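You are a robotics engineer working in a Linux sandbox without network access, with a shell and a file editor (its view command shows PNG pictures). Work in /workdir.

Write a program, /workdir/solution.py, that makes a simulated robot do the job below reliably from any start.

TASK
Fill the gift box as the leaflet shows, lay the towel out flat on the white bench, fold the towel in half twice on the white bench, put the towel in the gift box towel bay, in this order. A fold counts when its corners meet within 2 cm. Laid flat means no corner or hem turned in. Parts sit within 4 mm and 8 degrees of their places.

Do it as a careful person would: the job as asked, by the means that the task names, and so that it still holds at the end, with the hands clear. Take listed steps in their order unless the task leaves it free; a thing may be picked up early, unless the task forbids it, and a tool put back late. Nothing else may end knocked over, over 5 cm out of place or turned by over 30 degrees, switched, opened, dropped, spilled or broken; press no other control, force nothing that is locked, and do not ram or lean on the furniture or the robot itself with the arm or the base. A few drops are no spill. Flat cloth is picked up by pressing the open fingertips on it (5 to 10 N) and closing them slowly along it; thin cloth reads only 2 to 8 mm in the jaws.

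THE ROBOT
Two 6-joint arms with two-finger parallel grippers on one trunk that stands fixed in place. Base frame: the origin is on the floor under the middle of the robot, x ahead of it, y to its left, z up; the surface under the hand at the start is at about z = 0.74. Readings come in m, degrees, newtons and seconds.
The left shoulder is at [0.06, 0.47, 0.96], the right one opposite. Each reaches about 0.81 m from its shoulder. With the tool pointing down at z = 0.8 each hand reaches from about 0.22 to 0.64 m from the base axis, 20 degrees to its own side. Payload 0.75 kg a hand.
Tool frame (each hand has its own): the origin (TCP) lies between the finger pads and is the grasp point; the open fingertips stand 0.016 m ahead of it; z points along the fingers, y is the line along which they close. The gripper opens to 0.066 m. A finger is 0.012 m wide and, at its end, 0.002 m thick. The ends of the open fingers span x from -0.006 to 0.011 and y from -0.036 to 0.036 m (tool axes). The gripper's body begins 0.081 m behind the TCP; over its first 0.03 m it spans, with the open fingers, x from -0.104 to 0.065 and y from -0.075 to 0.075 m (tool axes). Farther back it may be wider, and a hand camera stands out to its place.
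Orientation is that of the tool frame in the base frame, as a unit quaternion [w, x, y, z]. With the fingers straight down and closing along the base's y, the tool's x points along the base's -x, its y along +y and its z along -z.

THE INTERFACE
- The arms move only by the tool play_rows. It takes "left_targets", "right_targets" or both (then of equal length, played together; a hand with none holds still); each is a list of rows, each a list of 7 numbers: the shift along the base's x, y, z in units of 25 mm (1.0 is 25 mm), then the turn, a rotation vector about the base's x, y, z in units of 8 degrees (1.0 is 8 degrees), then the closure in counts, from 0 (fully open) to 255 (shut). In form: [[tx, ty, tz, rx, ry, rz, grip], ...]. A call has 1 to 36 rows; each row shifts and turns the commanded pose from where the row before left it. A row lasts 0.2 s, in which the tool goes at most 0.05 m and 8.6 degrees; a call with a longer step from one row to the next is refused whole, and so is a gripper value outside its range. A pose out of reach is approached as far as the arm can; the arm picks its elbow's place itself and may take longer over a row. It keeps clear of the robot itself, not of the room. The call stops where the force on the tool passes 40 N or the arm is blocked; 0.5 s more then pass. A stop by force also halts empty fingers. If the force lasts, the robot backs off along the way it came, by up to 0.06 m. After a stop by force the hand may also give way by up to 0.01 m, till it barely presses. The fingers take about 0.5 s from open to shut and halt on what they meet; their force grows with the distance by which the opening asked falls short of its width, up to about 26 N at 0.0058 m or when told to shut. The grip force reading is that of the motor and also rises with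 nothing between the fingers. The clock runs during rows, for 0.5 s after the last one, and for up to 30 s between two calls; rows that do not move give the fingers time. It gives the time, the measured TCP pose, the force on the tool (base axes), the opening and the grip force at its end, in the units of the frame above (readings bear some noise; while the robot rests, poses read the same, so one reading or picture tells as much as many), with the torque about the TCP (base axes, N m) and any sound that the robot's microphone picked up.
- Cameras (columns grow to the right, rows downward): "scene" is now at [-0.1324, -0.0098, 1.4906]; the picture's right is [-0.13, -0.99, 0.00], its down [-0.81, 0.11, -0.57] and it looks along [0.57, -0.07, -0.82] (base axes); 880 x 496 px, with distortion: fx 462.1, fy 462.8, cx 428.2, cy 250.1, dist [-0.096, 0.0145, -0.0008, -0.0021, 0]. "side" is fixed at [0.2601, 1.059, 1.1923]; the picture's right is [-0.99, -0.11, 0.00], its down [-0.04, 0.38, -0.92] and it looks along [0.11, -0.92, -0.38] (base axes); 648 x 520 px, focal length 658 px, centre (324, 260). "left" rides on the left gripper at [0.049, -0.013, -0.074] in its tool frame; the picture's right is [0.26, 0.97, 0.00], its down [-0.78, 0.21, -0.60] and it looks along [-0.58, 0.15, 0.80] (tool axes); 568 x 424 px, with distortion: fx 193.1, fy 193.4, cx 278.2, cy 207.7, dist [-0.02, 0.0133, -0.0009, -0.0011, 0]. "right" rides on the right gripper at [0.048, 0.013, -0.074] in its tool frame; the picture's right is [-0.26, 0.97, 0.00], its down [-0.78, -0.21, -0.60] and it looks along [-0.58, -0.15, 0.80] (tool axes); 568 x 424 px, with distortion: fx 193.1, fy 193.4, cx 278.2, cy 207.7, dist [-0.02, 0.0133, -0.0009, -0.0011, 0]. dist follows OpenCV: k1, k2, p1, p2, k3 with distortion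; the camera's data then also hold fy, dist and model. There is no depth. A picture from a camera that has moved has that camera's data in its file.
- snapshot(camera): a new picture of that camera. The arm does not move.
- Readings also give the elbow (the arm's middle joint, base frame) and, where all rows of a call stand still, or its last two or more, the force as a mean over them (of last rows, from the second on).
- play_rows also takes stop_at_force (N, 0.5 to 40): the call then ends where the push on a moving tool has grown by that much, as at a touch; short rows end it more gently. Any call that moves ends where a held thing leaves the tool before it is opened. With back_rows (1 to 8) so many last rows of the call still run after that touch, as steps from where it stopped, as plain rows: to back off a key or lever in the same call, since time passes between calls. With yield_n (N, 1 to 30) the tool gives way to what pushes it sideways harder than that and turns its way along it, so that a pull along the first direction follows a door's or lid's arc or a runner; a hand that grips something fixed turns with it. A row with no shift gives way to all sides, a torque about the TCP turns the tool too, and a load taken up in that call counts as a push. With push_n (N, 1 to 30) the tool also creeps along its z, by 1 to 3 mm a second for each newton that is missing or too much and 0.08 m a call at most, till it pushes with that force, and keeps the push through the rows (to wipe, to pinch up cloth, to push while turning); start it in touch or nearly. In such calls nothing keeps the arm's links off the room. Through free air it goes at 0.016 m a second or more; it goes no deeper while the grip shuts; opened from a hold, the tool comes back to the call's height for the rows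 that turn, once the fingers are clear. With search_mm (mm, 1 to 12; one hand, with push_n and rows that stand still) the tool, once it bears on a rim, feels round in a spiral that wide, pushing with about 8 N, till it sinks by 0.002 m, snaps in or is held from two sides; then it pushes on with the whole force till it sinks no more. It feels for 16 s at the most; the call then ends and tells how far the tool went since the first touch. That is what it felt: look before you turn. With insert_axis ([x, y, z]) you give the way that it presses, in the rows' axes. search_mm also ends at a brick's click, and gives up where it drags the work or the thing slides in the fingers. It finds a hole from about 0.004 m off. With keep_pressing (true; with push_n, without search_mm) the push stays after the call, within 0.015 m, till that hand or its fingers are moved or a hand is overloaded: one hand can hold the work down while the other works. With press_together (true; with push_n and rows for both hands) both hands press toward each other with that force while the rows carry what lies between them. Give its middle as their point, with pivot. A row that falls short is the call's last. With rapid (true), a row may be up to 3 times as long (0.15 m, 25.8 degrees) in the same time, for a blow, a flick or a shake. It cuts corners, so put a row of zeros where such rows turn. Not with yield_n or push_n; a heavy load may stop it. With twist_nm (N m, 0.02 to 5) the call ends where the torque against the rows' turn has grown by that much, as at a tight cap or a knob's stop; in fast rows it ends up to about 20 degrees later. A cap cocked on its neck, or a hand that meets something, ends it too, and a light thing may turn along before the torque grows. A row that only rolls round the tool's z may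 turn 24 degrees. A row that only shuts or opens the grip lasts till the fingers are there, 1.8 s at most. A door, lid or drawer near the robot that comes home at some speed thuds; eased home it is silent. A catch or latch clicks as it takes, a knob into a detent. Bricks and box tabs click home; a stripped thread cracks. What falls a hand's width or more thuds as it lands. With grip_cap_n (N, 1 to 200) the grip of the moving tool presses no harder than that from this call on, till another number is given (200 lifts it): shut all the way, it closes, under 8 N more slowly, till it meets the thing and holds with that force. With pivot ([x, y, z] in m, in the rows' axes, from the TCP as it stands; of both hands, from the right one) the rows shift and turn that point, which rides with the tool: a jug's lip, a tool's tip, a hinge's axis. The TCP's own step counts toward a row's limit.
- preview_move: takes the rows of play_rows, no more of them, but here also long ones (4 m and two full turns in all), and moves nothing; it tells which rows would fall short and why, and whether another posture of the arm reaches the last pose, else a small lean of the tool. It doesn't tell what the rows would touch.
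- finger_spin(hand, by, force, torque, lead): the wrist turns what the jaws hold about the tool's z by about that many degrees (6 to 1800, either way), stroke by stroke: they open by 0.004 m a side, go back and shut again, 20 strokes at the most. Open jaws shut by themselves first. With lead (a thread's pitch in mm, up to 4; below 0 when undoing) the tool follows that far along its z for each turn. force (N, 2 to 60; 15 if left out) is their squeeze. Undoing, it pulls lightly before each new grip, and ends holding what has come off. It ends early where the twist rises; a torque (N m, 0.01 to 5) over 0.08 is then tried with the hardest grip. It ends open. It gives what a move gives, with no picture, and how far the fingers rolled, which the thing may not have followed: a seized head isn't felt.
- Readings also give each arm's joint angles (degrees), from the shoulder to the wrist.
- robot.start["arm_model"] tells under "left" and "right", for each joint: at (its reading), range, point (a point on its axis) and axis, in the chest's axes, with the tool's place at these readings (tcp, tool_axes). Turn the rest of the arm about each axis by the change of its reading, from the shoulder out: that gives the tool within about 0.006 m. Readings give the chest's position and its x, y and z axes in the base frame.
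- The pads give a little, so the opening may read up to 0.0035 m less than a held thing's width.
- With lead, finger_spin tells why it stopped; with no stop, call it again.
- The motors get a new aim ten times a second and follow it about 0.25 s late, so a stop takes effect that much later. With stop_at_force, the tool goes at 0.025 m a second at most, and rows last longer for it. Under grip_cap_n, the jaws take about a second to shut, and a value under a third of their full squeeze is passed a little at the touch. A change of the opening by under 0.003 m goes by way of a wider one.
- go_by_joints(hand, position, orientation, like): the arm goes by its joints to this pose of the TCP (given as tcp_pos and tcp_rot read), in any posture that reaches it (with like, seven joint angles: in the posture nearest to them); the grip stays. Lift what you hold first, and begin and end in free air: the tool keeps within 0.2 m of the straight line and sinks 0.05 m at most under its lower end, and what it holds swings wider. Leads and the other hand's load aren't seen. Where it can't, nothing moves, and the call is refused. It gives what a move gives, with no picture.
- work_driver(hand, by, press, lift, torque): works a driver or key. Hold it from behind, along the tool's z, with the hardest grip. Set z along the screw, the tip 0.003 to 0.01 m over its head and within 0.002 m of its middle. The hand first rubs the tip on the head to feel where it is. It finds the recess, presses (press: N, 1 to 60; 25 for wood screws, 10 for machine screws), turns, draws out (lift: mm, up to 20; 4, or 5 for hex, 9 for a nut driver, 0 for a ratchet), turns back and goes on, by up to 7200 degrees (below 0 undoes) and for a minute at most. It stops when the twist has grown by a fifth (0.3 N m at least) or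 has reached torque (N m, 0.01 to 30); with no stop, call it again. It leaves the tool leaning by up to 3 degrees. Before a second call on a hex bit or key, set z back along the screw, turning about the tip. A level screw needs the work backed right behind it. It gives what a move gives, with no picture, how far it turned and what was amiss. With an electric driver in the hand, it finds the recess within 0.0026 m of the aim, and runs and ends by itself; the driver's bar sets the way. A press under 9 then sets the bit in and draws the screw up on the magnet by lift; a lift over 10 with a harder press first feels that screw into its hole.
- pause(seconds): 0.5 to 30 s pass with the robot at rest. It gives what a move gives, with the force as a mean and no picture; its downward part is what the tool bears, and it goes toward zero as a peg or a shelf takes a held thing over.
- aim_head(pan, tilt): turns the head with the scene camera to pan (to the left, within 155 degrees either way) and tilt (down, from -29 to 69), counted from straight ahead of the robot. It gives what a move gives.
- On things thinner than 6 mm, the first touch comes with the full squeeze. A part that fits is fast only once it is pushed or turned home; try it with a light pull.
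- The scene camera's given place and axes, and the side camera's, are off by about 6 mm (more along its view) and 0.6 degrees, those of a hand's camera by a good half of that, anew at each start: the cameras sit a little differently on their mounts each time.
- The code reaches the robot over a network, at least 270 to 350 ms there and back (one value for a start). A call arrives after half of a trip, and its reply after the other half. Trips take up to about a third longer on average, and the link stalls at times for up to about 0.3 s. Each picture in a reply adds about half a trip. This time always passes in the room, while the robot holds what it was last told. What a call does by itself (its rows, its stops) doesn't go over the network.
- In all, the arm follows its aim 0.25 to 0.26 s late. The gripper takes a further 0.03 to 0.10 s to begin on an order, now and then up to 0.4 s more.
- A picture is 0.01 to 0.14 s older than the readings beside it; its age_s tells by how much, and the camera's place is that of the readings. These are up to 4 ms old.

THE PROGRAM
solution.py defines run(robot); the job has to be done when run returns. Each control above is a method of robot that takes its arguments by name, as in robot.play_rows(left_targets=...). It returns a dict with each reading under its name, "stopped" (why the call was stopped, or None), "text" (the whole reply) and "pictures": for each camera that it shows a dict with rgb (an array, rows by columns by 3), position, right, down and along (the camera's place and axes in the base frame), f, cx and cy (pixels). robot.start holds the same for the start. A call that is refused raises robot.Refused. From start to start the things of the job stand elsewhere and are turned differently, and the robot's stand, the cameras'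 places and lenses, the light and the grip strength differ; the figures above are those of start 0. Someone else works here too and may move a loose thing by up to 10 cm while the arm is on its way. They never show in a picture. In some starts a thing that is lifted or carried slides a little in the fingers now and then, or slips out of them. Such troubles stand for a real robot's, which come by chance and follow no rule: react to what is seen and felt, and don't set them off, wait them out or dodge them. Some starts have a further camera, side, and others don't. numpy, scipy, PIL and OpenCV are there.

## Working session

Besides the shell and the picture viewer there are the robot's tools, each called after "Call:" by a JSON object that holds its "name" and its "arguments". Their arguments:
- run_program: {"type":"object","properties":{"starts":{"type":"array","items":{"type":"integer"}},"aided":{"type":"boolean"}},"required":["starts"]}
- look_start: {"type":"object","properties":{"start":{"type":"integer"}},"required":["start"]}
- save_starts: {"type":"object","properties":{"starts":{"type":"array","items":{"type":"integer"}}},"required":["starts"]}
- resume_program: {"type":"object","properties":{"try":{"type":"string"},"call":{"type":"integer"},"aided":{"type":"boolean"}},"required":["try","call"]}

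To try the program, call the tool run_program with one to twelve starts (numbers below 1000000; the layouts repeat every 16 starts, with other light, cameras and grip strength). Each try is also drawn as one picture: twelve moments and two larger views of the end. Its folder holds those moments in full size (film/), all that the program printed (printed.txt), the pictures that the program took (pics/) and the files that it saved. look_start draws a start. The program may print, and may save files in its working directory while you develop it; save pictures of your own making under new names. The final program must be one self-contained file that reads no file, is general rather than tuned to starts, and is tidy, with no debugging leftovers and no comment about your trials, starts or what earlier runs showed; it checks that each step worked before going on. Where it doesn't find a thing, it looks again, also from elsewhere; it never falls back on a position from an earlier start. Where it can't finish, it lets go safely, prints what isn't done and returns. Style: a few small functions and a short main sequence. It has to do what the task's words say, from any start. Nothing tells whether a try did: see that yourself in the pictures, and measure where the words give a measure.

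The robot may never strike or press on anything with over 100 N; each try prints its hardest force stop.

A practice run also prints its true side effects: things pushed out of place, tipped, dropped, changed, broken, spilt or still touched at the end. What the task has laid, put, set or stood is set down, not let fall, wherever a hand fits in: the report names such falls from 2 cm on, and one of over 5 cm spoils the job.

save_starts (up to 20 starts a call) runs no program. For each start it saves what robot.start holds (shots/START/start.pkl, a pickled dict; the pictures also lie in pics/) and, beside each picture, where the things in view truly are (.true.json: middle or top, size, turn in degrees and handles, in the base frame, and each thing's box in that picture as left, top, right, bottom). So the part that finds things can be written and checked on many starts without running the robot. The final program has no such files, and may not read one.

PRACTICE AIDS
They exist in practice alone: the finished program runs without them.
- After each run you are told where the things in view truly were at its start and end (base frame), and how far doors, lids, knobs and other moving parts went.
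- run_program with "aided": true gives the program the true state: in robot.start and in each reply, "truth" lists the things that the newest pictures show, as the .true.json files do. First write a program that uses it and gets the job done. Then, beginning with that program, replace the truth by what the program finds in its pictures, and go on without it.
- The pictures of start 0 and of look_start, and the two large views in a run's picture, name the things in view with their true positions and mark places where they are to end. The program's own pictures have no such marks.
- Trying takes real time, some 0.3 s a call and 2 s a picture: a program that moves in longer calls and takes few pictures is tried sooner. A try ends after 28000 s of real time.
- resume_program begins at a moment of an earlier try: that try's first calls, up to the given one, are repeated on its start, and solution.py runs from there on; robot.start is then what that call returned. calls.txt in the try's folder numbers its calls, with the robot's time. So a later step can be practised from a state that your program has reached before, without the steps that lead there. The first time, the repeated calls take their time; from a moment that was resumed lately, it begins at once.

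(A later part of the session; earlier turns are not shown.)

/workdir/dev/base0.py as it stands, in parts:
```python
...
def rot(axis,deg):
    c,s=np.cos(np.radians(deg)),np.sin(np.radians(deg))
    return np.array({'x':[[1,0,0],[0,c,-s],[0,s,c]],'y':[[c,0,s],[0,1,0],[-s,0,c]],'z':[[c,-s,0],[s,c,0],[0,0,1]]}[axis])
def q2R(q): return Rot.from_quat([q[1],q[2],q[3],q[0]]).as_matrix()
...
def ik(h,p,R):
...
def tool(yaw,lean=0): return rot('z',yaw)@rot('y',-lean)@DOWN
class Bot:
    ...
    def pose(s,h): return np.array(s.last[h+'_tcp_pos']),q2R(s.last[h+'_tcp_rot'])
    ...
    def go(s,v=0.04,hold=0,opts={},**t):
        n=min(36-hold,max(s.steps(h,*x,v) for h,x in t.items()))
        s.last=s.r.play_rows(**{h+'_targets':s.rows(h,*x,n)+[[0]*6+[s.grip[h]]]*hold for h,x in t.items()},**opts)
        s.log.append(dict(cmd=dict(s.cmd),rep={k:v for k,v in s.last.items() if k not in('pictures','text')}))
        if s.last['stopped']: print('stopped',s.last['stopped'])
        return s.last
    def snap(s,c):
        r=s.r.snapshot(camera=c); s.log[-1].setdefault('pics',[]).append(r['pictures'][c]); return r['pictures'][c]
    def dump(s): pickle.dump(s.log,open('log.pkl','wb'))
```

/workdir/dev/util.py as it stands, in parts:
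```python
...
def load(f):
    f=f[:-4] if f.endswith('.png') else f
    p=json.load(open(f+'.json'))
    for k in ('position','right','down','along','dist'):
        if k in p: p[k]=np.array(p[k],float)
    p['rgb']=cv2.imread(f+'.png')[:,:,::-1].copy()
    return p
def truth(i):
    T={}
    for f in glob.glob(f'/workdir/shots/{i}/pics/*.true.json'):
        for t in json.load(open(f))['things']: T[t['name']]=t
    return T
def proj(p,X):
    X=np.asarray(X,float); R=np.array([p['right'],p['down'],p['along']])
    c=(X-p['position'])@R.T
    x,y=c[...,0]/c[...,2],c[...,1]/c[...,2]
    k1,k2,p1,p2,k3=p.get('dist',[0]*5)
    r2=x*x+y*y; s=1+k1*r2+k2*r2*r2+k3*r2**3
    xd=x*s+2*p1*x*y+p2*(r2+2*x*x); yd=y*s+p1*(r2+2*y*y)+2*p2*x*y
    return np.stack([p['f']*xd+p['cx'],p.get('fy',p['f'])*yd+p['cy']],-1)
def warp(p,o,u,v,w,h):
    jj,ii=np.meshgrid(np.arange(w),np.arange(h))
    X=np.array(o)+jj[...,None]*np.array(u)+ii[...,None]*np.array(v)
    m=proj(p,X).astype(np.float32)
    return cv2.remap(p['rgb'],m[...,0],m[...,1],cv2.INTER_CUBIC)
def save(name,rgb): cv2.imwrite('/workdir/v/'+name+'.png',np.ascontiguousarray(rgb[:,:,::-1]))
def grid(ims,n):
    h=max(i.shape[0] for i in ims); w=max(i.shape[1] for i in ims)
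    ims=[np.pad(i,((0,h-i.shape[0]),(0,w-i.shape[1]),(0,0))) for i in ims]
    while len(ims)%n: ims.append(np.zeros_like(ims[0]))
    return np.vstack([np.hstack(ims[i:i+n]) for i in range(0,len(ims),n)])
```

View /workdir/v/a.png

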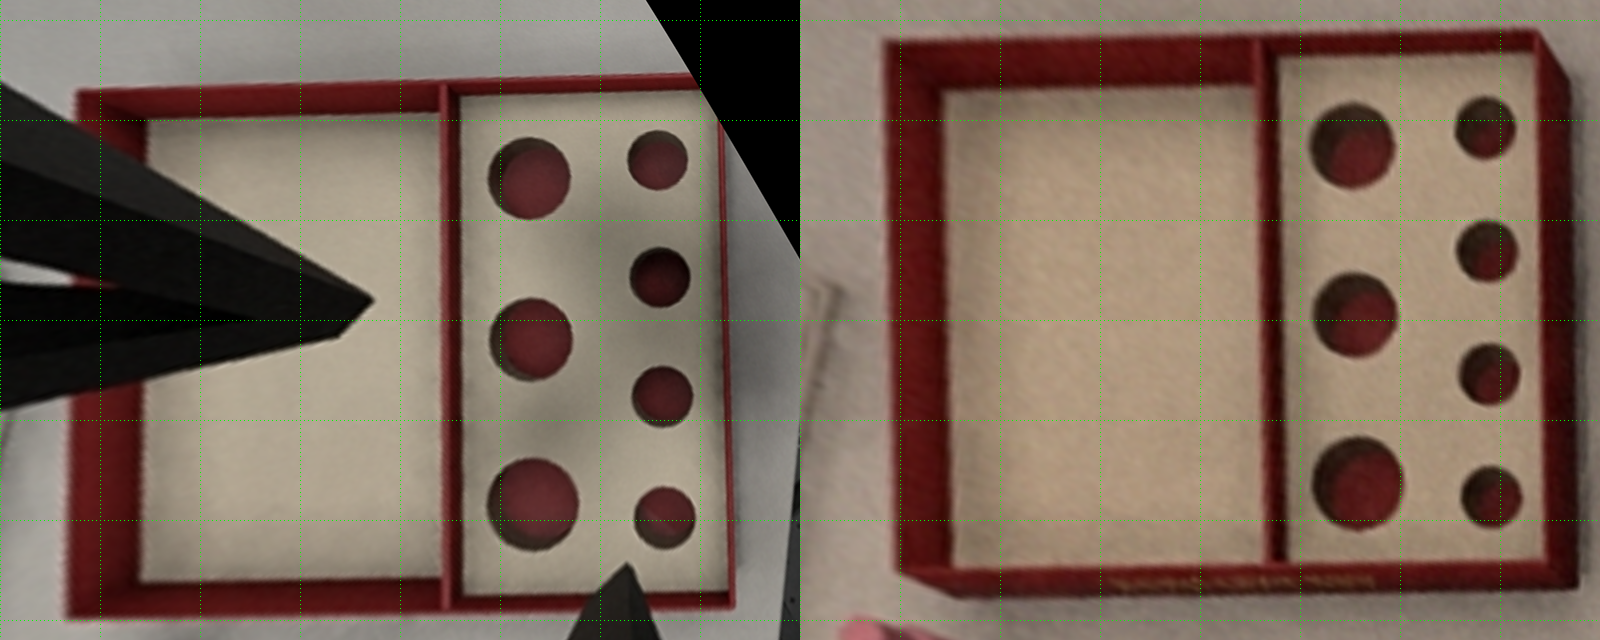

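```bash
cd /workdir; cat > dev/fit_box.py <<'EOF'
import sys; sys.path.insert(0,'dev')
from base0 import *
from util import *
from scipy.optimize import least_squares
from scipy.ndimage import map_coordinates
np.set_printoptions(precision=2,suppress=True,linewidth=170)
# geometry vector (mm): h_ins, bay floor, div x0, div x1, div top, 7x(cx,cy,r), wall
G0=np.r_[24,4,21,25,36, 62,83,22, 62,0,22, 62,-83,24, 129,93,16, 129,31,16, 129,-31,16, 129,-93,16, 4.]
def model(G,eye,sel=None):
    G=G/1000; h,fl,d0,d1,dt=G[:5]; w=G[26]; X=[];N=[];Tn=[]
    for k in range(7):
        cx,cy,r=G[5+3*k:8+3*k]; a=np.linspace(0,2*np.pi,24,endpoint=False); n=np.c_[np.cos(a),np.sin(a),0*a]
        X.append([cx,cy,h]+r*n); N.append(n)
    a,b=0.165,0.133
    for (x0,x1,y0,y1,z,s) in ((-a,a,-b,b,0,1),(-a+w,d0,-b+w,b-w,fl,-1),(d1,a-w,-b+w,b-w,h,-1)):
        t=np.linspace(0.06,0.94,20)[:,None]
        for p,q,n in (((x0,y0),(x1,y0),(0,-1)),((x0,y1),(x1,y1),(0,1)),((x0,y0),(x0,y1),(-1,0)),((x1,y0),(x1,y1),(1,0))):
            n=s*np.array([*n,0.]); top=dt if p[0]==q[0] and abs(p[0])<0.05 else 0.036
            zz=z if (eye[:2]-p)@n[:2]>0 else top
            X.append(np.array([*p,zz])*(1-t)+np.array([*q,zz])*t); N.append(np.tile(n,(20,1)))
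    X=np.vstack(X);N=np.vstack(N)
    return X,N,np.cross(N,[0,0,1.])
def place(x,c,R): return c+x[:3]/1000, Rot.from_rotvec(np.radians(x[3:])).as_matrix()@R
def measure(p,img,X,N,T,reach):
    u=proj(p,X); t=proj(p,X+T*1e-4)-u; n=np.c_[-t[:,1],t[:,0]]; n/=np.linalg.norm(n,axis=1)[:,None]
    n*=np.sign(((proj(p,X+N*1e-4)-u)*n).sum(1))[:,None]
    s=np.arange(-reach-2,reach+2.01,0.5); P=u[:,None]+s[None,:,None]*n[:,None]
    I=map_coordinates(img,[P[...,1],P[...,0]],order=1,cval=np.nan)
    g=np.nan_to_num(I[:,4:]-I[:,:-4]); ss=s[2:-2]
    k=np.clip(np.argmax(g[:,1:-1],1)+1,1,len(ss)-2); i=np.arange(len(X))
    a,b,c=g[i,k-1],g[i,k],g[i,k+1]
    off=ss[k]+0.5*np.clip(0.5*(a-c)/np.minimum(a-2*b+c,-1e-6),-.5,.5)
    q=u+off[:,None]*n
    dk=q-2*n; r=map_coordinates(p['rgb'][:,:,0].astype(float),[dk[:,1],dk[:,0]],order=1)
    fing=cv2.dilate(cv2.morphologyEx((np.ptp(p['rgb'].astype(int),axis=2)<10).astype(np.uint8)*(p['rgb'].max(2)<60).astype(np.uint8),cv2.MORPH_OPEN,np.ones((9,9))),np.ones((11,11)))
    ok=(b>20)&np.isfinite(I).all(1)&(map_coordinates(fing,[q[:,1],q[:,0]],order=0)==0)&((X-p['position'])@p['along']>0.03)
    return q,n,ok
def fit(p,c,R,G):
    img=cv2.GaussianBlur(p['rgb'][:,:,1].astype(np.float32),(0,0),0.7); x=np.zeros(6)
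    for reach in (14,14,10,7,4,3,2):
        cc,RR=place(x,c,R); eye=(p['position']-cc)@RR; X,N,T=model(G,eye)
        q,n,ok=measure(p,img,cc+X@RR.T,N@RR.T,T@RR.T,reach)
        def f(x):
            cc,RR=place(x,c,R); return ((proj(p,cc+X[ok]@RR.T)-q[ok])*n[ok]).sum(1)
        x=least_squares(f,x,loss='cauchy',f_scale=reach/4).x
    return x,eye,q,n,ok,f(x)
if __name__=='__main__':
  D=[]
  for st in (0,5,6):
    L=pickle.load(open(f'runs/004_start{st}/log.pkl','rb')); T=truth(st)['gift box']; c=np.array([*T['centre'][:2],0.74]); R=rot('z',T['yaw'])
    for e in L:
        if 'pics' in e: D.append((st,e,e['pics'][0],c,R))
  G=G0.copy()
  for it in range(3):
    F=[fit(p,c,R,G) for st,e,p,c,R in D]
    good=[i for i,f in enumerate(F) if np.median(np.abs(f[5]))<0.6]
    def res(v):
        out=[]
        for j,i in enumerate(good):
            st,e,p,c,R=D[i]; x,eye,q,n,ok,_=F[i]; cc,RR=place(v[27+6*j:33+6*j],c,R); X=model(v[:27],eye)[0]
            out.append(((proj(p,cc+X[ok]@RR.T)-q[ok])*n[ok]).sum(1))
        return np.concatenate(out)
    import scipy.sparse as sp
    S=sp.hstack([np.ones((sum(F[i][4].sum() for i in good),27)),sp.block_diag([np.ones((F[i][4].sum(),6)) for i in good])])
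    r=least_squares(res,np.r_[G,np.concatenate([F[i][0] for i in good])],jac_sparsity=S,loss='cauchy',f_scale=0.4,max_nfev=15,x_scale='jac')
    G=r.x[:27]; print(len(good),len(D),np.median(np.abs(r.fun)),G)
  out=[]
  for j,i in enumerate(good):
    st,e,p,c,R=D[i]; cc,RR=place(r.x[27+6*j:33+6*j],c,R)
    E=R@RR.T; tcp=np.array(e['rep']['right_tcp_pos']); Rt=q2R(e['rep']['right_tcp_rot'])
    true=c+E@(tcp-cc)
    print(st,np.array(e['rep']['right_joint angles'])[[0,1,3,4,5,6]].round(0),'dp',(true-tcp)*1000,'rot',np.degrees(Rot.from_matrix(E).as_rotvec()),'dq',ik('right',true,E@Rt)-ik('right',tcp,Rt))
    out.append((st,tcp,Rt,true,E@Rt))
  pickle.dump(out,open('dev/handerr.pkl','wb'))
EOF
time python3 dev/fit_box.py
```

```text
42 42 0.12263799518129176 [ 23.92   5.03  21.17  25.86  36.13  61.55  84.69  21.79  61.53   0.05  21.79  61.52 -84.6   23.76 129.4   92.72  15.92 129.39  30.89  15.88 129.39 -30.9   15.86 129.37
 -92.68  15.85   3.64]
42 42 0.10589613459187164 [ 23.82   5.1   21.34  26.03  36.23  61.74  84.78  21.86  61.73   0.03  21.81  61.73 -84.72  23.81 129.64  92.77  15.94 129.62  30.91  15.88 129.61 -30.93  15.86 129.58
 -92.75  15.86   3.49]
42 42 0.10065758551129383 [ 23.69   4.98  21.47  26.13  36.18  61.87  84.84  21.88  61.86   0.02  21.82  61.86 -84.8   23.82 129.8   92.83  15.95 129.78  30.93  15.89 129.77 -30.95  15.87 129.75
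 -92.83  15.87   3.36]
0 [ 31. -31. 156.  -8.  33.  19.] dp [-2.94  0.63  2.58] rot [-0.56 -0.7  -0.62] dq [ 2.33 -1.13  0.19 -3.27  1.12  5.06]
0 [ 20.  -7. 120.   2.  69. -32.] dp [-1.67 -3.    3.49] rot [-1.86 -0.81 -1.3 ] dq [ 0.91 -0.83  0.15 -2.13  0.53  3.03]
0 [  7. -12. 133.  12.  56. -66.] dp [-3.   -3.35  2.84] rot [-1.63  0.19 -1.09] dq [ 0.64 -0.93  0.06 -2.18  0.81  3.01]
0 [ 37.   2. 123. -16.  56.  98.] dp [0.93 3.74 4.2 ] rot [-1.16 -1.49 -0.77] dq [ 1.55  0.06 -0.68 -2.03  1.02  3.32]
0 [ 43. -11. 143. -22.  42.  78.] dp [-1.15  3.45  3.94] rot [-0.57 -1.39 -0.46] dq [ 2.06 -0.4  -0.2  -2.18  1.11  3.82]
0 [ 29. -20. 147. -12.  34.  31.] dp [-2.64  1.63  2.96] rot [-0.67 -0.82 -0.65] dq [ 2.01 -0.85  0.18 -2.93  0.92  4.54]
0 [ -6. -12. 138.  20.  52. -81.] dp [-4.94 -2.47  2.  ] rot [-1.5   0.78 -0.91] dq [ 0.61 -1.12  0.26 -2.33  0.72  3.18]
0 [ 17. -12. 127.   2.  67.   2.] dp [-2.32 -1.18  3.82] rot [-2.   -0.67 -1.17] dq [ 1.45 -0.85  0.02 -2.14  0.79  3.54]
0 [  5. -20. 133.   7.  62. -42.] dp [-3.58 -2.48  3.09] rot [-1.7   0.03 -1.29] dq [ 1.04 -1.04  0.09 -2.19  0.84  3.28]
0 [ 26.   4. 120.  -6.  64. -43.] dp [ 0.5  -3.11  5.22] rot [-1.7  -1.16 -0.89] dq [ 0.63 -0.76 -0.06 -1.96  0.83  2.55]
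0 [  6. -17. 146.  17.  35. -38.] dp [-5.05 -0.24  1.85] rot [-0.95  0.14 -0.68] dq [ 1.19 -1.38  0.53 -2.77  0.54  3.91]
0 [ 12.   3. 123.   1.  60.  -7.] dp [-3.31 -0.71  4.23] rot [-2.03 -0.5  -0.87] dq [ 1.27 -1.08  0.41 -2.18  0.64  3.41]
0 [ 12.  -5. 133.   1.  54. -19.] dp [-3.21 -1.35  3.99] rot [-1.66 -0.39 -0.81] dq [ 1.13 -1.14  0.32 -2.05  0.81  3.18]
0 [ 46. -17. 134. -21.  66. 105.] dp [2.01 4.42 4.79] rot [-0.93 -1.93 -0.78] dq [ 1.96  0.45 -0.91 -1.94  1.11  3.46]
5 [ 27.  14. 109.  -1.  34.   4.] dp [-0.83 -4.92  0.99] rot [ 0.9  -0.15 -0.41] dq [-0.88 -0.76  1.1   1.58 -0.87 -1.45]
5 [ 23.  42.  47.   1.  92. -33.] dp [ 0.71 -3.64  2.55] rot [1.46 0.06 0.36] dq [-0.88 -0.78  0.95  1.35 -0.63 -1.25]
5 [ 17.  31.  76.  10.  70. -57.] dp [ 2.17 -3.4   2.26] rot [ 1.33 -0.28 -0.19] dq [-0.92 -0.32  0.27  1.36 -0.39 -1.23]
5 [ 33.  45.  54. -13.  80.  83.] dp [-2.81 -0.3   0.78] rot [1.17 0.49 0.28] dq [-0.32 -1.02  1.56  1.26 -0.92 -0.61]
5 [ 34.  28.  91. -16.  52.  58.] dp [-2.82 -2.66  0.41] rot [ 0.99  0.32 -0.17] dq [-0.49 -0.86  1.28  1.15 -0.88 -0.69]
5 [27. 22. 96. -6. 43. 19.] dp [-1.33 -3.9   0.81] rot [ 0.96 -0.05 -0.33] dq [-0.7  -0.77  1.16  1.26 -0.93 -0.96]
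5 [ 11.  28.  84.  16.  63. -65.] dp [ 2.43 -3.52  2.22] rot [ 1.25 -0.5  -0.35] dq [-0.92 -0.24  0.21  1.43 -0.38 -1.26]
5 [22. 33. 66.  2. 84.  2.] dp [-1.04 -2.72  2.05] rot [1.38 0.1  0.26] dq [-0.75 -0.83  1.05  1.28 -0.59 -1.24]
5 [ 16.  25.  80.   6.  71. -34.] dp [ 0.51 -3.2   2.16] rot [ 1.3  -0.21 -0.05] dq [-0.9  -0.52  0.54  1.36 -0.44 -1.25]
5 [ 27.  51.  42.  -6.  94. -51.] dp [ 2.46 -3.38  2.36] rot [1.37 0.33 0.31] dq [-0.88 -0.25 -0.08  1.21 -0.1  -1.25]
5 [ 17.  24.  94.  11.  45. -27.] dp [ 0.61 -4.35  1.92] rot [ 0.98 -0.39 -0.47] dq [-0.86 -0.57  0.77  1.46 -0.67 -1.29]
5 [19. 47. 51.  1. 87. -5.] dp [-1.22 -2.82  2.65] rot [ 1.39 -0.18  0.14] dq [-0.68 -1.29  1.9   1.19 -1.18 -1.04]
5 [ 19.  36.  73.   1.  74. -16.] dp [-0.05 -3.26  2.06] rot [ 1.22  0.09 -0.12] dq [-0.81 -0.57  0.62  1.2  -0.32 -1.1 ]
5 [ 37.  25.  83. -20.  72.  88.] dp [-3.46 -0.25 -0.27] rot [0.97 0.76 0.07] dq [-0.27 -0.61  0.78  1.27 -0.37 -0.65]
6 [ 37.   4. 122.  -2.  31.   7.] dp [ 0.11 -3.18 -2.1 ] rot [ 0.4   1.92 -2.11] dq [-0.82  0.45 -0.52  1.72  1.39  0.26]
6 [ 32.  26.  75.   1.  81. -33.] dp [-3.5  -2.35  0.13] rot [ 0.69  1.82 -1.16] dq [-0.68 -0.03  0.09  1.56  1.13  0.23]
6 [ 24.  19.  95.  11.  63. -59.] dp [-2.86 -2.42 -0.06] rot [ 1.21  1.61 -1.44] dq [-0.91 -0.11  0.38  1.86  0.76 -0.1 ]
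6 [ 42.  30.  81. -14.  68.  86.] dp [ 2.66 -2.79 -2.09] rot [ 0.29  2.24 -1.87] dq [-1.13  1.28 -2.04  2.01  2.2  -0.42]
6 [ 45.  17. 108. -17.  46.  62.] dp [ 1.76 -3.71 -2.22] rot [ 0.02  2.03 -2.37] dq [-1.07  0.85 -1.27  2.14  1.86 -0.34]
6 [ 36.  11. 113.  -8.  37.  21.] dp [ 0.46 -2.88 -2.37] rot [ 0.39  1.93 -2.12] dq [-0.79  0.64 -0.82  1.78  1.55  0.2 ]
6 [ 17.  16. 103.  17.  57. -69.] dp [-1.89 -1.12  0.18] rot [ 1.5   1.54 -1.49] dq [-0.91  0.11  0.09  2.    0.92 -0.14]
6 [31. 19. 88.  1. 76.  2.] dp [-2.56 -0.32  0.4 ] rot [ 0.56  2.02 -1.45] dq [-0.59  0.47 -0.7   1.6   1.67  0.44]
6 [ 24.  11.  99.   6.  65. -35.] dp [-2.46 -0.34 -0.1 ] rot [ 0.89  1.77 -1.41] dq [-0.61  0.28 -0.33  1.53  1.28  0.43]
6 [ 36.  34.  73.  -6.  81. -48.] dp [-3.88 -5.28 -0.05] rot [ 0.61  1.56 -1.47] dq [-0.86 -0.53  0.94  1.5   0.51  0.12]
6 [ 24.  12. 111.  12.  40. -30.] dp [-0.83 -1.03 -0.98] rot [ 1.04  1.78 -1.79] dq [-0.67  0.38 -0.42  1.64  1.24  0.47]
6 [26. 31. 81.  1. 74. -6.] dp [-2.44 -0.1   0.29] rot [ 0.73  1.8  -1.47] dq [-0.54  0.43 -0.66  1.57  1.53  0.41]
6 [ 27.  23.  95.   1.  65. -16.] dp [-2.88 -1.24 -0.02] rot [ 0.63  1.76 -1.69] dq [-0.64  0.23 -0.3   1.54  1.34  0.37]
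6 [ 48.  12. 102. -20.  67.  93.] dp [ 2.58 -3.92 -2.06] rot [ 0.07  2.24 -2.19] dq [-1.48  1.05 -1.46  2.11  1.75 -0.69]
real	0m47.983s
user	0m51.123s
sys	0m0.685s
```

```bash
cd /workdir; cat dev/base0.py > solution.py; cat >> solution.py <<'EOF'
def run(robot):
    b=Bot(robot)
    T={t['name']:t for t in robot.start['truth']}
    b.go(left=([0.25,0.62,1.05],tool(30)))
    for n in ('body wash bottle','hand cream jar','bath salt jar'):
        c=np.array(T[n]['centre']); top=T[n]['foot_top_z'][1]
        az=np.degrees(np.arctan2(c[1]+0.47,c[0]-0.06))
        R=tool(az,15)
        b.go(right=([c[0],c[1],0.92],R))
        p=np.array([c[0],c[1],top-0.008])
        for dz in (0.06,0.03,0):
            tg=p+[0,0,dz]
            b.go(right=(b.cmd['right'][0]+tg-b.pose('right')[0],R),hold=2)
            for i in range(2): b.go(right=(b.cmd['right'][0]+tg-b.pose('right')[0],R))
            b.snap('right')
        b.grip['right']=255; r=b.go(right=b.cmd['right'],hold=3); print(n,r['right_finger_gap'],r['right_grip_force'],r['right_force'])
        b.snap('right')
        p0=b.cmd['right'][0]
        r=b.go(right=(p0+[0,0,0.06],R),hold=3); b.snap('right'); print(r['right_finger_gap'],r['right_force'])
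        r=b.go(right=(p0+[0,0,-0.0],R),v=0.02); print(r['right_finger_gap'],r['right_force'])
        b.grip['right']=0; b.go(right=b.cmd['right'],hold=3)
        b.go(right=([c[0],c[1],0.92],R))
    for g in (40,80,120,160,200,230,255):
        b.grip['right']=g; r=b.go(right=b.cmd['right'],hold=2); print(g,r['right_finger_gap'],r['right_grip_force'])
    b.snap('right')
    b.dump()
EOF
```

```text
(no output)
```

Call:
{"name": "run_program", "arguments": {"starts": [0], "aided": true}}

```text
start 0: the program ran to its end; ended at 93 s after 69 calls; force stops 0; side effects: none; picture: runs/005_start0/film.png
truly, at the start (base frame, m): gift box middle [0.45, -0.369, 0.758], turned -173.0 degrees; shampoo bottle middle [0.556, 0.012, 0.781], turned -158.0 degrees; body wash bottle middle [0.474, -0.049, 0.781], turned 112.0 degrees; lotion bottle middle [0.564, -0.171, 0.781], turned 162.0 degrees; bath oil bottle middle [0.348, 0.114, 0.781], turned 98.0 degrees; bath salt jar middle [0.326, -0.02, 0.766], turned -52.0 degrees; hand cream jar middle [0.459, -0.162, 0.763], turned -168.0 degrees; candle tin middle [0.445, 0.122, 0.761], turned -161.0 degrees; towel middle [0.457, 0.279, 0.773], its own corners [[0.359, 0.289, 0.747], [0.447, 0.339, 0.747], [0.6, 0.235, 0.757], [0.488, 0.351, 0.798]], 23% lying open; white bench top [0.59, -0.08, 0.74], turned -90.0 degrees; gift box towel bay top [0.519, -0.36, 0.744], turned -173.0 degrees; towel tray middle [0.476, 0.334, 0.751], turned -75.0 degrees
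truly, at the end (base frame, m): gift box middle [0.45, -0.369, 0.758], turned -173.0 degrees; shampoo bottle middle [0.556, 0.012, 0.781], turned -158.0 degrees; body wash bottle middle [0.474, -0.048, 0.781], turned 112.0 degrees; lotion bottle middle [0.564, -0.171, 0.781], turned 162.0 degrees; bath oil bottle middle [0.348, 0.114, 0.781], turned 98.0 degrees; bath salt jar middle [0.327, -0.021, 0.766], turned -53.0 degrees; hand cream jar middle [0.459, -0.161, 0.763], turned -168.0 degrees; candle tin middle [0.445, 0.122, 0.761], turned -161.0 degrees; towel middle [0.457, 0.279, 0.773], its own corners [[0.359, 0.289, 0.747], [0.447, 0.339, 0.747], [0.6, 0.235, 0.757], [0.488, 0.351, 0.798]], 23% lying open; white bench top [0.59, -0.08, 0.74], turned -90.0 degrees; gift box towel bay top [0.519, -0.36, 0.744], turned -173.0 degrees; towel tray middle [0.476, 0.334, 0.751], turned -75.0 degrees
body wash bottle 0.0286 25.8 [4.4, 4.8, 3.5]
0.0286 [0.6, -0.4, -6.0]
0.0286 [1.8, 1.7, 3.6]
hand cream jar 0.0406 26.2 [0.6, -0.4, 3.3]
0.0406 [0.8, 0.6, -6.9]
0.0406 [2.7, 0.5, 3.3]
bath salt jar 0.0408 25.7 [-1.8, -1.5, 3.4]
0.0408 [0.4, -0.9, -6.9]
0.0408 [0.5, 1.9, 4.2]
40 0.0558 0.0
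80 0.0448 0.1
120 0.0347 0.0
160 0.0248 0.1
200 0.0138 0.0
230 0.0056 0.1
255 0.0 20.6
```

```bash
cd /workdir; python3 -c "
import sys; sys.path.insert(0,'dev')
from base0 import *
from util import *
L=pickle.load(open('runs/005_start0/log.pkl','rb'))
P=[e['pics'][0]['rgb'] for e in L if 'pics' in e]
ims=[cv2.resize(P[i][50:350,140:440],None,fx=1.35,fy=1.35,interpolation=cv2.INTER_CUBIC) for i in (0,1,2,4,5,6,9,15)]
save('a',(255*(grid(ims,4)/255.)**0.7).astype(np.uint8))
"
```

```text
(no output)
```

View /workdir/v/a.png

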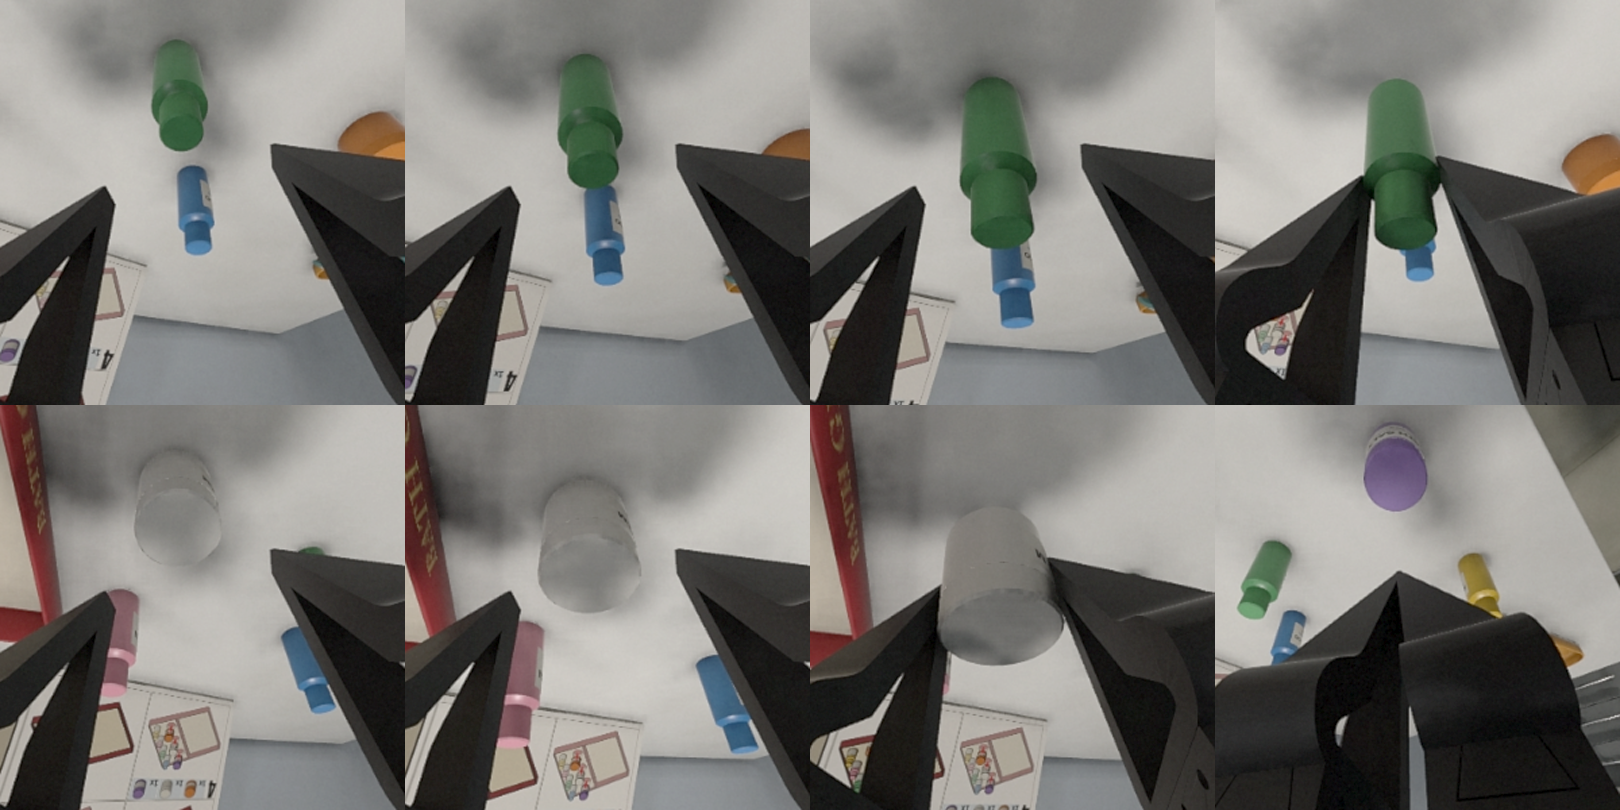

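```bash
cd /workdir; cat dev/base0.py > solution.py; cat >> solution.py <<'EOF'
def run(robot):
    b=Bot(robot)
    T={t['name']:t for t in robot.start['truth']}
    b.go(right=([0.25,-0.62,1.05],tool(-30)))
    robot.aim_head(pan=10,tilt=42)
    c=np.array(T['towel']['own_corners'][2]); m=np.array(T['towel']['centre'])
    R=tool(-20,0)
    b.go(left=([m[0]-0.03,m[1],0.93],R)); b.snap('left')
    R=tool(-20,15)
    p=c+0.02*(m-c)/np.linalg.norm(m-c)
    b.go(left=([p[0],p[1],0.83],R)); b.snap('left')
    t=time.time()
    r=b.go(left=([p[0],p[1],0.752],R),v=0.01); print(r['left_tcp_pos'],r['left_force'],time.time()-t); b.snap('left')
    b.grip['left']=255; r=b.go(left=b.cmd['left'],hold=3); print(r['left_finger_gap'],r['left_force']); b.snap('left')
    t=time.time()
    r=b.go(left=([p[0]-0.05,p[1],1.0],R),v=0.02); print(r['left_finger_gap'],time.time()-t,r['time_s'])
    r=b.go(left=([0.45,0.1,1.25],tool(-45,60)),v=0.02,hold=5); print(r['left_finger_gap'],time.time()-t,r['time_s'])
    b.snap('left'); b.snap('scene'); b.snap('side')
    print(b.r.snapshot(camera='scene')['truth'])
    b.dump()
EOF
```

```text
(no output)
```

Call:
{"name": "run_program", "arguments": {"starts": [0], "aided": true}}

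```text
start 0: the program ran to its end; ended at 27 s after 16 calls; force stops 0; side effects: gift tray tipped; gift tray was pushed out of place; gift tray is still touched; gift towel is still touched; picture: runs/006_start0/film.png
truly, at the start (base frame, m): gift box middle [0.45, -0.369, 0.758], turned -173.0 degrees; shampoo bottle middle [0.556, 0.012, 0.781], turned -158.0 degrees; body wash bottle middle [0.474, -0.049, 0.781], turned 112.0 degrees; lotion bottle middle [0.564, -0.171, 0.781], turned 162.0 degrees; bath oil bottle middle [0.348, 0.114, 0.781], turned 98.0 degrees; bath salt jar middle [0.326, -0.02, 0.766], turned -52.0 degrees; hand cream jar middle [0.459, -0.162, 0.763], turned -168.0 degrees; candle tin middle [0.445, 0.122, 0.761], turned -161.0 degrees; towel middle [0.457, 0.279, 0.773], its own corners [[0.359, 0.289, 0.747], [0.447, 0.339, 0.747], [0.6, 0.235, 0.757], [0.488, 0.351, 0.798]], 23% lying open; white bench top [0.59, -0.08, 0.74], turned -90.0 degrees; gift box towel bay top [0.519, -0.36, 0.744], turned -173.0 degrees; towel tray middle [0.476, 0.334, 0.751], turned -75.0 degrees
truly, at the end (base frame, m): gift box middle [0.45, -0.369, 0.758], turned -173.0 degrees; shampoo bottle middle [0.556, 0.012, 0.781], turned -158.0 degrees; body wash bottle middle [0.474, -0.049, 0.781], turned 112.0 degrees; lotion bottle middle [0.564, -0.171, 0.781], turned 162.0 degrees; bath oil bottle middle [0.348, 0.114, 0.781], turned 98.0 degrees; bath salt jar middle [0.326, -0.02, 0.766], turned -52.0 degrees; hand cream jar middle [0.459, -0.162, 0.763], turned -168.0 degrees; candle tin middle [0.445, 0.122, 0.761], turned -161.0 degrees; towel middle [0.434, 0.118, 1.007], its own corners [[0.425, 0.142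, 0.768], [0.507, 0.12, 0.85], [0.463, 0.083, 1.254], [0.42, 0.173, 1.057]], 10% lying open; white bench top [0.59, -0.08, 0.74], turned -90.0 degrees; gift box towel bay top [0.519, -0.36, 0.744], turned -173.0 degrees; towel tray middle [0.518, 0.132, 1.112], turned -130.0 degrees; grey lead middle [0.384, -0.905, 0.743]
[0.5794, 0.2378, 0.7625] [-8.5, 2.2, 11.1] 4.20572566986084
0.0074 [-2.8, 2.2, 7.4]
0.007 10.969412565231323 19.8
0.0069 30.834775924682617 24.8
[{'name': 'gift box', 'centre': [0.45, -0.369, 0.758], 'size': [0.33, 0.266, 0.036], 'yaw': -173.0, 'tilt': 0, 'foot_top_z': [0.74, 0.776]}, {'name': 'shampoo bottle', 'centre': [0.556, 0.012, 0.781], 'size': [0.03, 0.03, 0.082], 'yaw': -158.0, 'tilt': 0, 'foot_top_z': [0.74, 0.822]}, {'name': 'body wash bottle', 'centre': [0.474, -0.049, 0.781], 'size': [0.03, 0.03, 0.082], 'yaw': 112.0, 'tilt': 0, 'foot_top_z': [0.74, 0.822]}, {'name': 'lotion bottle', 'centre': [0.564, -0.171, 0.781], 'size': [0.03, 0.03, 0.082], 'yaw': 162.0, 'tilt': 0, 'foot_top_z': [0.74, 0.822]}, {'name': 'bath oil bottle', 'centre': [0.348, 0.114, 0.781], 'size': [0.03, 0.03, 0.082], 'yaw': 98.0, 'tilt': 0, 'foot_top_z': [0.74, 0.822]}, {'name': 'bath salt jar', 'centre': [0.326, -0.02, 0.766], 'size': [0.042, 0.042, 0.052], 'yaw': -52.0, 'tilt': 0, 'foot_top_z': [0.74, 0.792]}, {'name': 'hand cream jar', 'centre': [0.459, -0.162, 0.763], 'size': [0.042, 0.042, 0.046], 'yaw': -168.0, 'tilt': 0, 'foot_top_z': [0.74, 0.786]}, {'name': 'candle tin', 'centre': [0.445, 0.122, 0.761], 'size': [0.046, 0.046, 0.042], 'yaw': -161.0, 'tilt': 0, 'foot_top_z': [0.74, 0.782]}, {'name': 'towel', 'centre': [0.434, 0.118, 1.007], 'corners': [[0.375, 0.138, 0.797], [0.453, 0.059, 0.955], [0.507, 0.119, 0.85], [0.411, 0.181, 0.823]], 'top_z': 1.253, 'own_corners':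 [[0.425, 0.143, 0.767], [0.507, 0.119, 0.85], [0.463, 0.083, 1.253], [0.42, 0.173, 1.057]], 'lies_open': 0.1}, {'name': 'white bench', 'top': [0.59, -0.08, 0.74], 'size': [1.19, 0.69], 'yaw': -90.0}, {'name': 'gift box towel bay', 'top': [0.519, -0.36, 0.744], 'size': [0.182, 0.258], 'yaw': -173.0}, {'name': 'towel tray', 'centre': [0.518, 0.132, 1.112], 'size': [0.21, 0.27, 0.022], 'yaw': -130.0, 'tilt': 93, 'foot_top_z': [0.951, 1.274]}, {'name': 'grey lead', 'centre': [0.384, -0.905, 0.743], 'corners': [[0.299, -0.871, 0.742], [0.305, -0.941, 0.742], [0.502, -0.951, 0.746], [0.502, -0.859, 0.746]], 'top_z': 0.746}]
```

```bash
cd /workdir; python3 -c "
import sys; sys.path.insert(0,'dev')
from base0 import *
from util import *
L=pickle.load(open('runs/006_start0/log.pkl','rb'))
P=[p['rgb'] for e in L if 'pics' in e for p in e['pics']]
ims=[P[0],P[1],P[3],P[4],P[5][:424,100:668],P[6][:424,:568]]
save('a',(255*(grid(ims,3)/255.)**0.7).astype(np.uint8))
"
```

```text
(no output)
```

View /workdir/v/a.png

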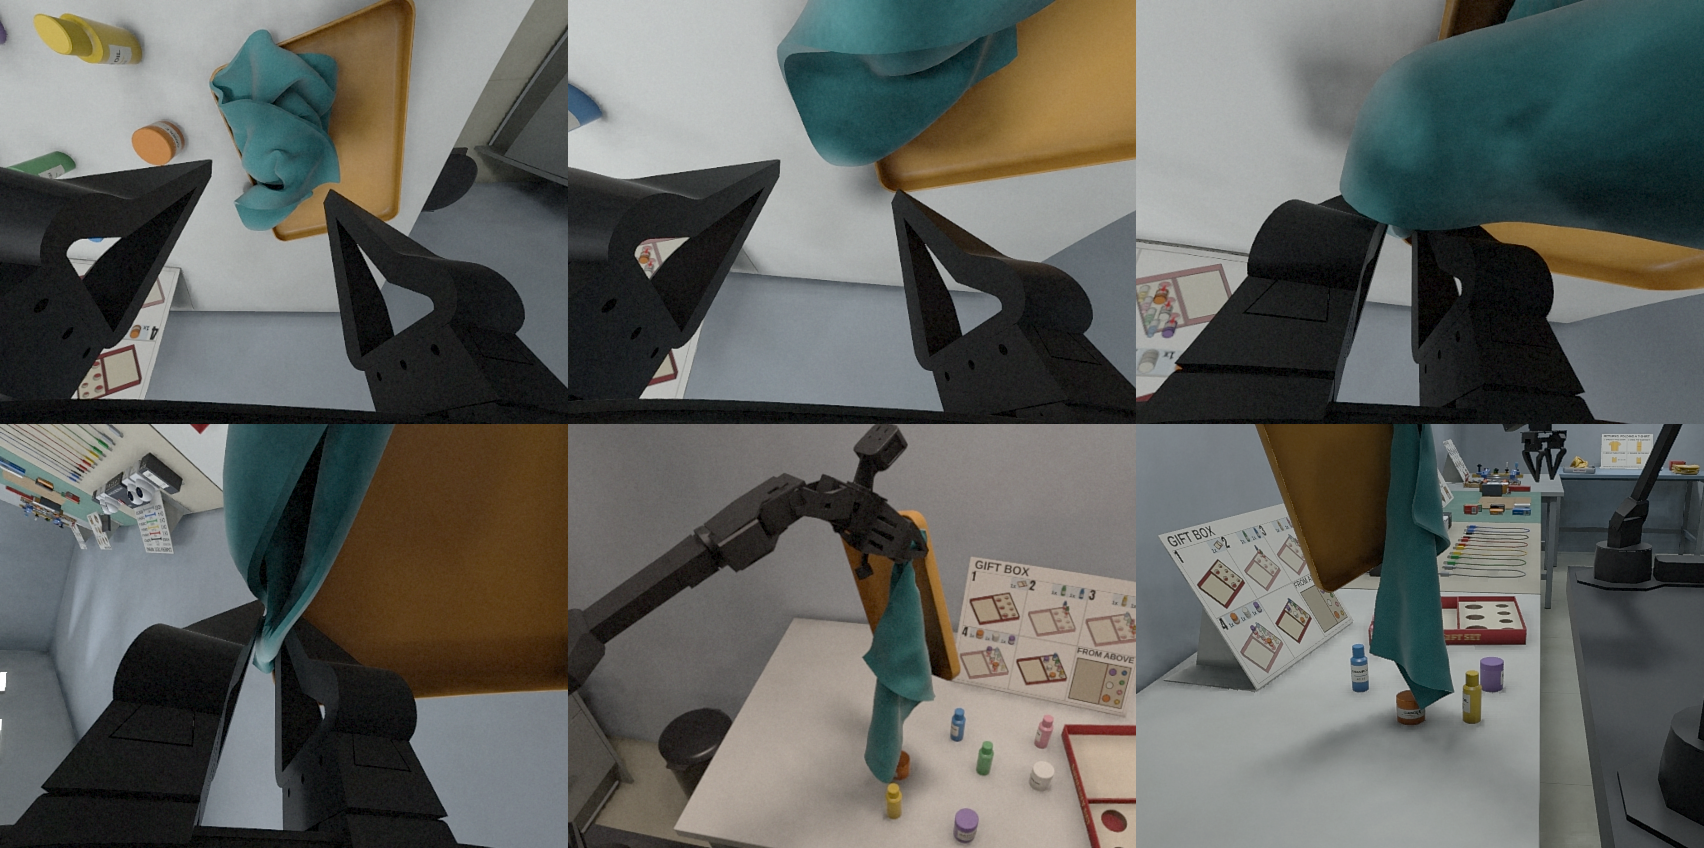

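```bash
cd /workdir; python3 -c "
import sys; sys.path.insert(0,'dev')
from util import *
ims=[]
for i in range(16):
    p=load(f'runs/003_start{i}/pics/004_scene.png' if i<12 else f'shots/{i}/pics/000_scene.png')
    im=np.clip(warp(p,[0.95,0.65,0.74],[0,-0.0033,0],[-0.0033,0,0],400,242)*1.3,0,255).astype(np.uint8)
    for x in (0.3,0.5,0.7): im[int((0.95-x)/0.0033),::3]=(0,255,0)
    for y in (-0.2,0,0.2): im[::3,int((0.65-y)/0.0033)]=(0,255,0)
    for s in (1,-1): cv2.circle(im,(int((0.65-s*0.47)/0.0033),int(0.89/0.0033)),int(0.69/0.0033),(255,255,0),1)
    cv2.putText(im,str(i),(5,20),0,0.7,(255,0,0),2)
    ims.append(im)
save('a',grid(ims,4))
"
```

```text
Traceback (most recent call last):
  File "<string>", line 6, in <module>
    p=load(f'runs/003_start{i}/pics/004_scene.png' if i<12 else f'shots/{i}/pics/000_scene.png')
  File "/workdir/dev/util.py", line 4, in load
    p=json.load(open(f+'.json'))
                ~~~~^^^^^^^^^^^
FileNotFoundError: [Errno 2] No such file or directory: 'runs/003_start1/pics/004_scene.json'
```

View /workdir/v/a.png

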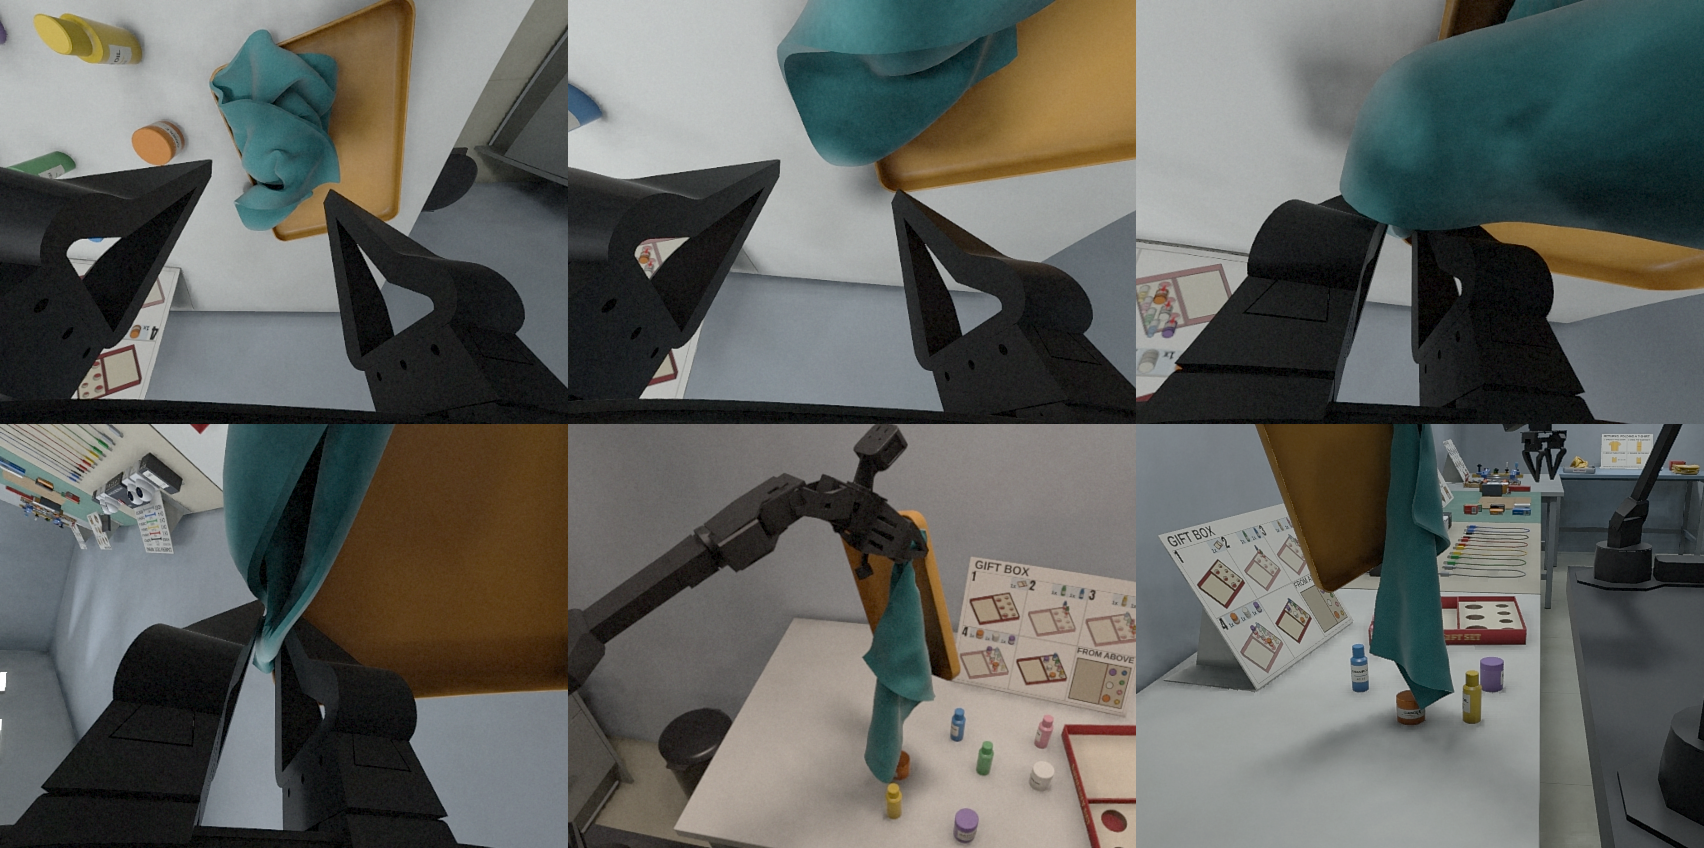

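```bash
cd /workdir; rm v/a.png; python3 -c "
import sys; sys.path.insert(0,'dev')
from util import *
ims=[]
for i in range(16):
    p=load(sorted(glob.glob(f'runs/003_start{i}/pics/*scene.png'))[1] if i<12 else f'shots/{i}/pics/000_scene.png')
    im=np.clip(warp(p,[0.95,0.65,0.74],[0,-0.0033,0],[-0.0033,0,0],400,242)*1.3,0,255).astype(np.uint8)
    for x in (0.3,0.5,0.7): im[int((0.95-x)/0.0033),::3]=(0,255,0)
    for y in (-0.2,0,0.2): im[::3,int((0.65-y)/0.0033)]=(0,255,0)
    for s in (1,-1): cv2.circle(im,(int((0.65-s*0.47)/0.0033),int(0.89/0.0033)),int(0.69/0.0033),(255,255,0),1)
    cv2.putText(im,str(i),(5,20),0,0.7,(255,0,0),2)
    ims.append(im)
save('a',grid(ims,4))
"
```

```text
(no output)
```

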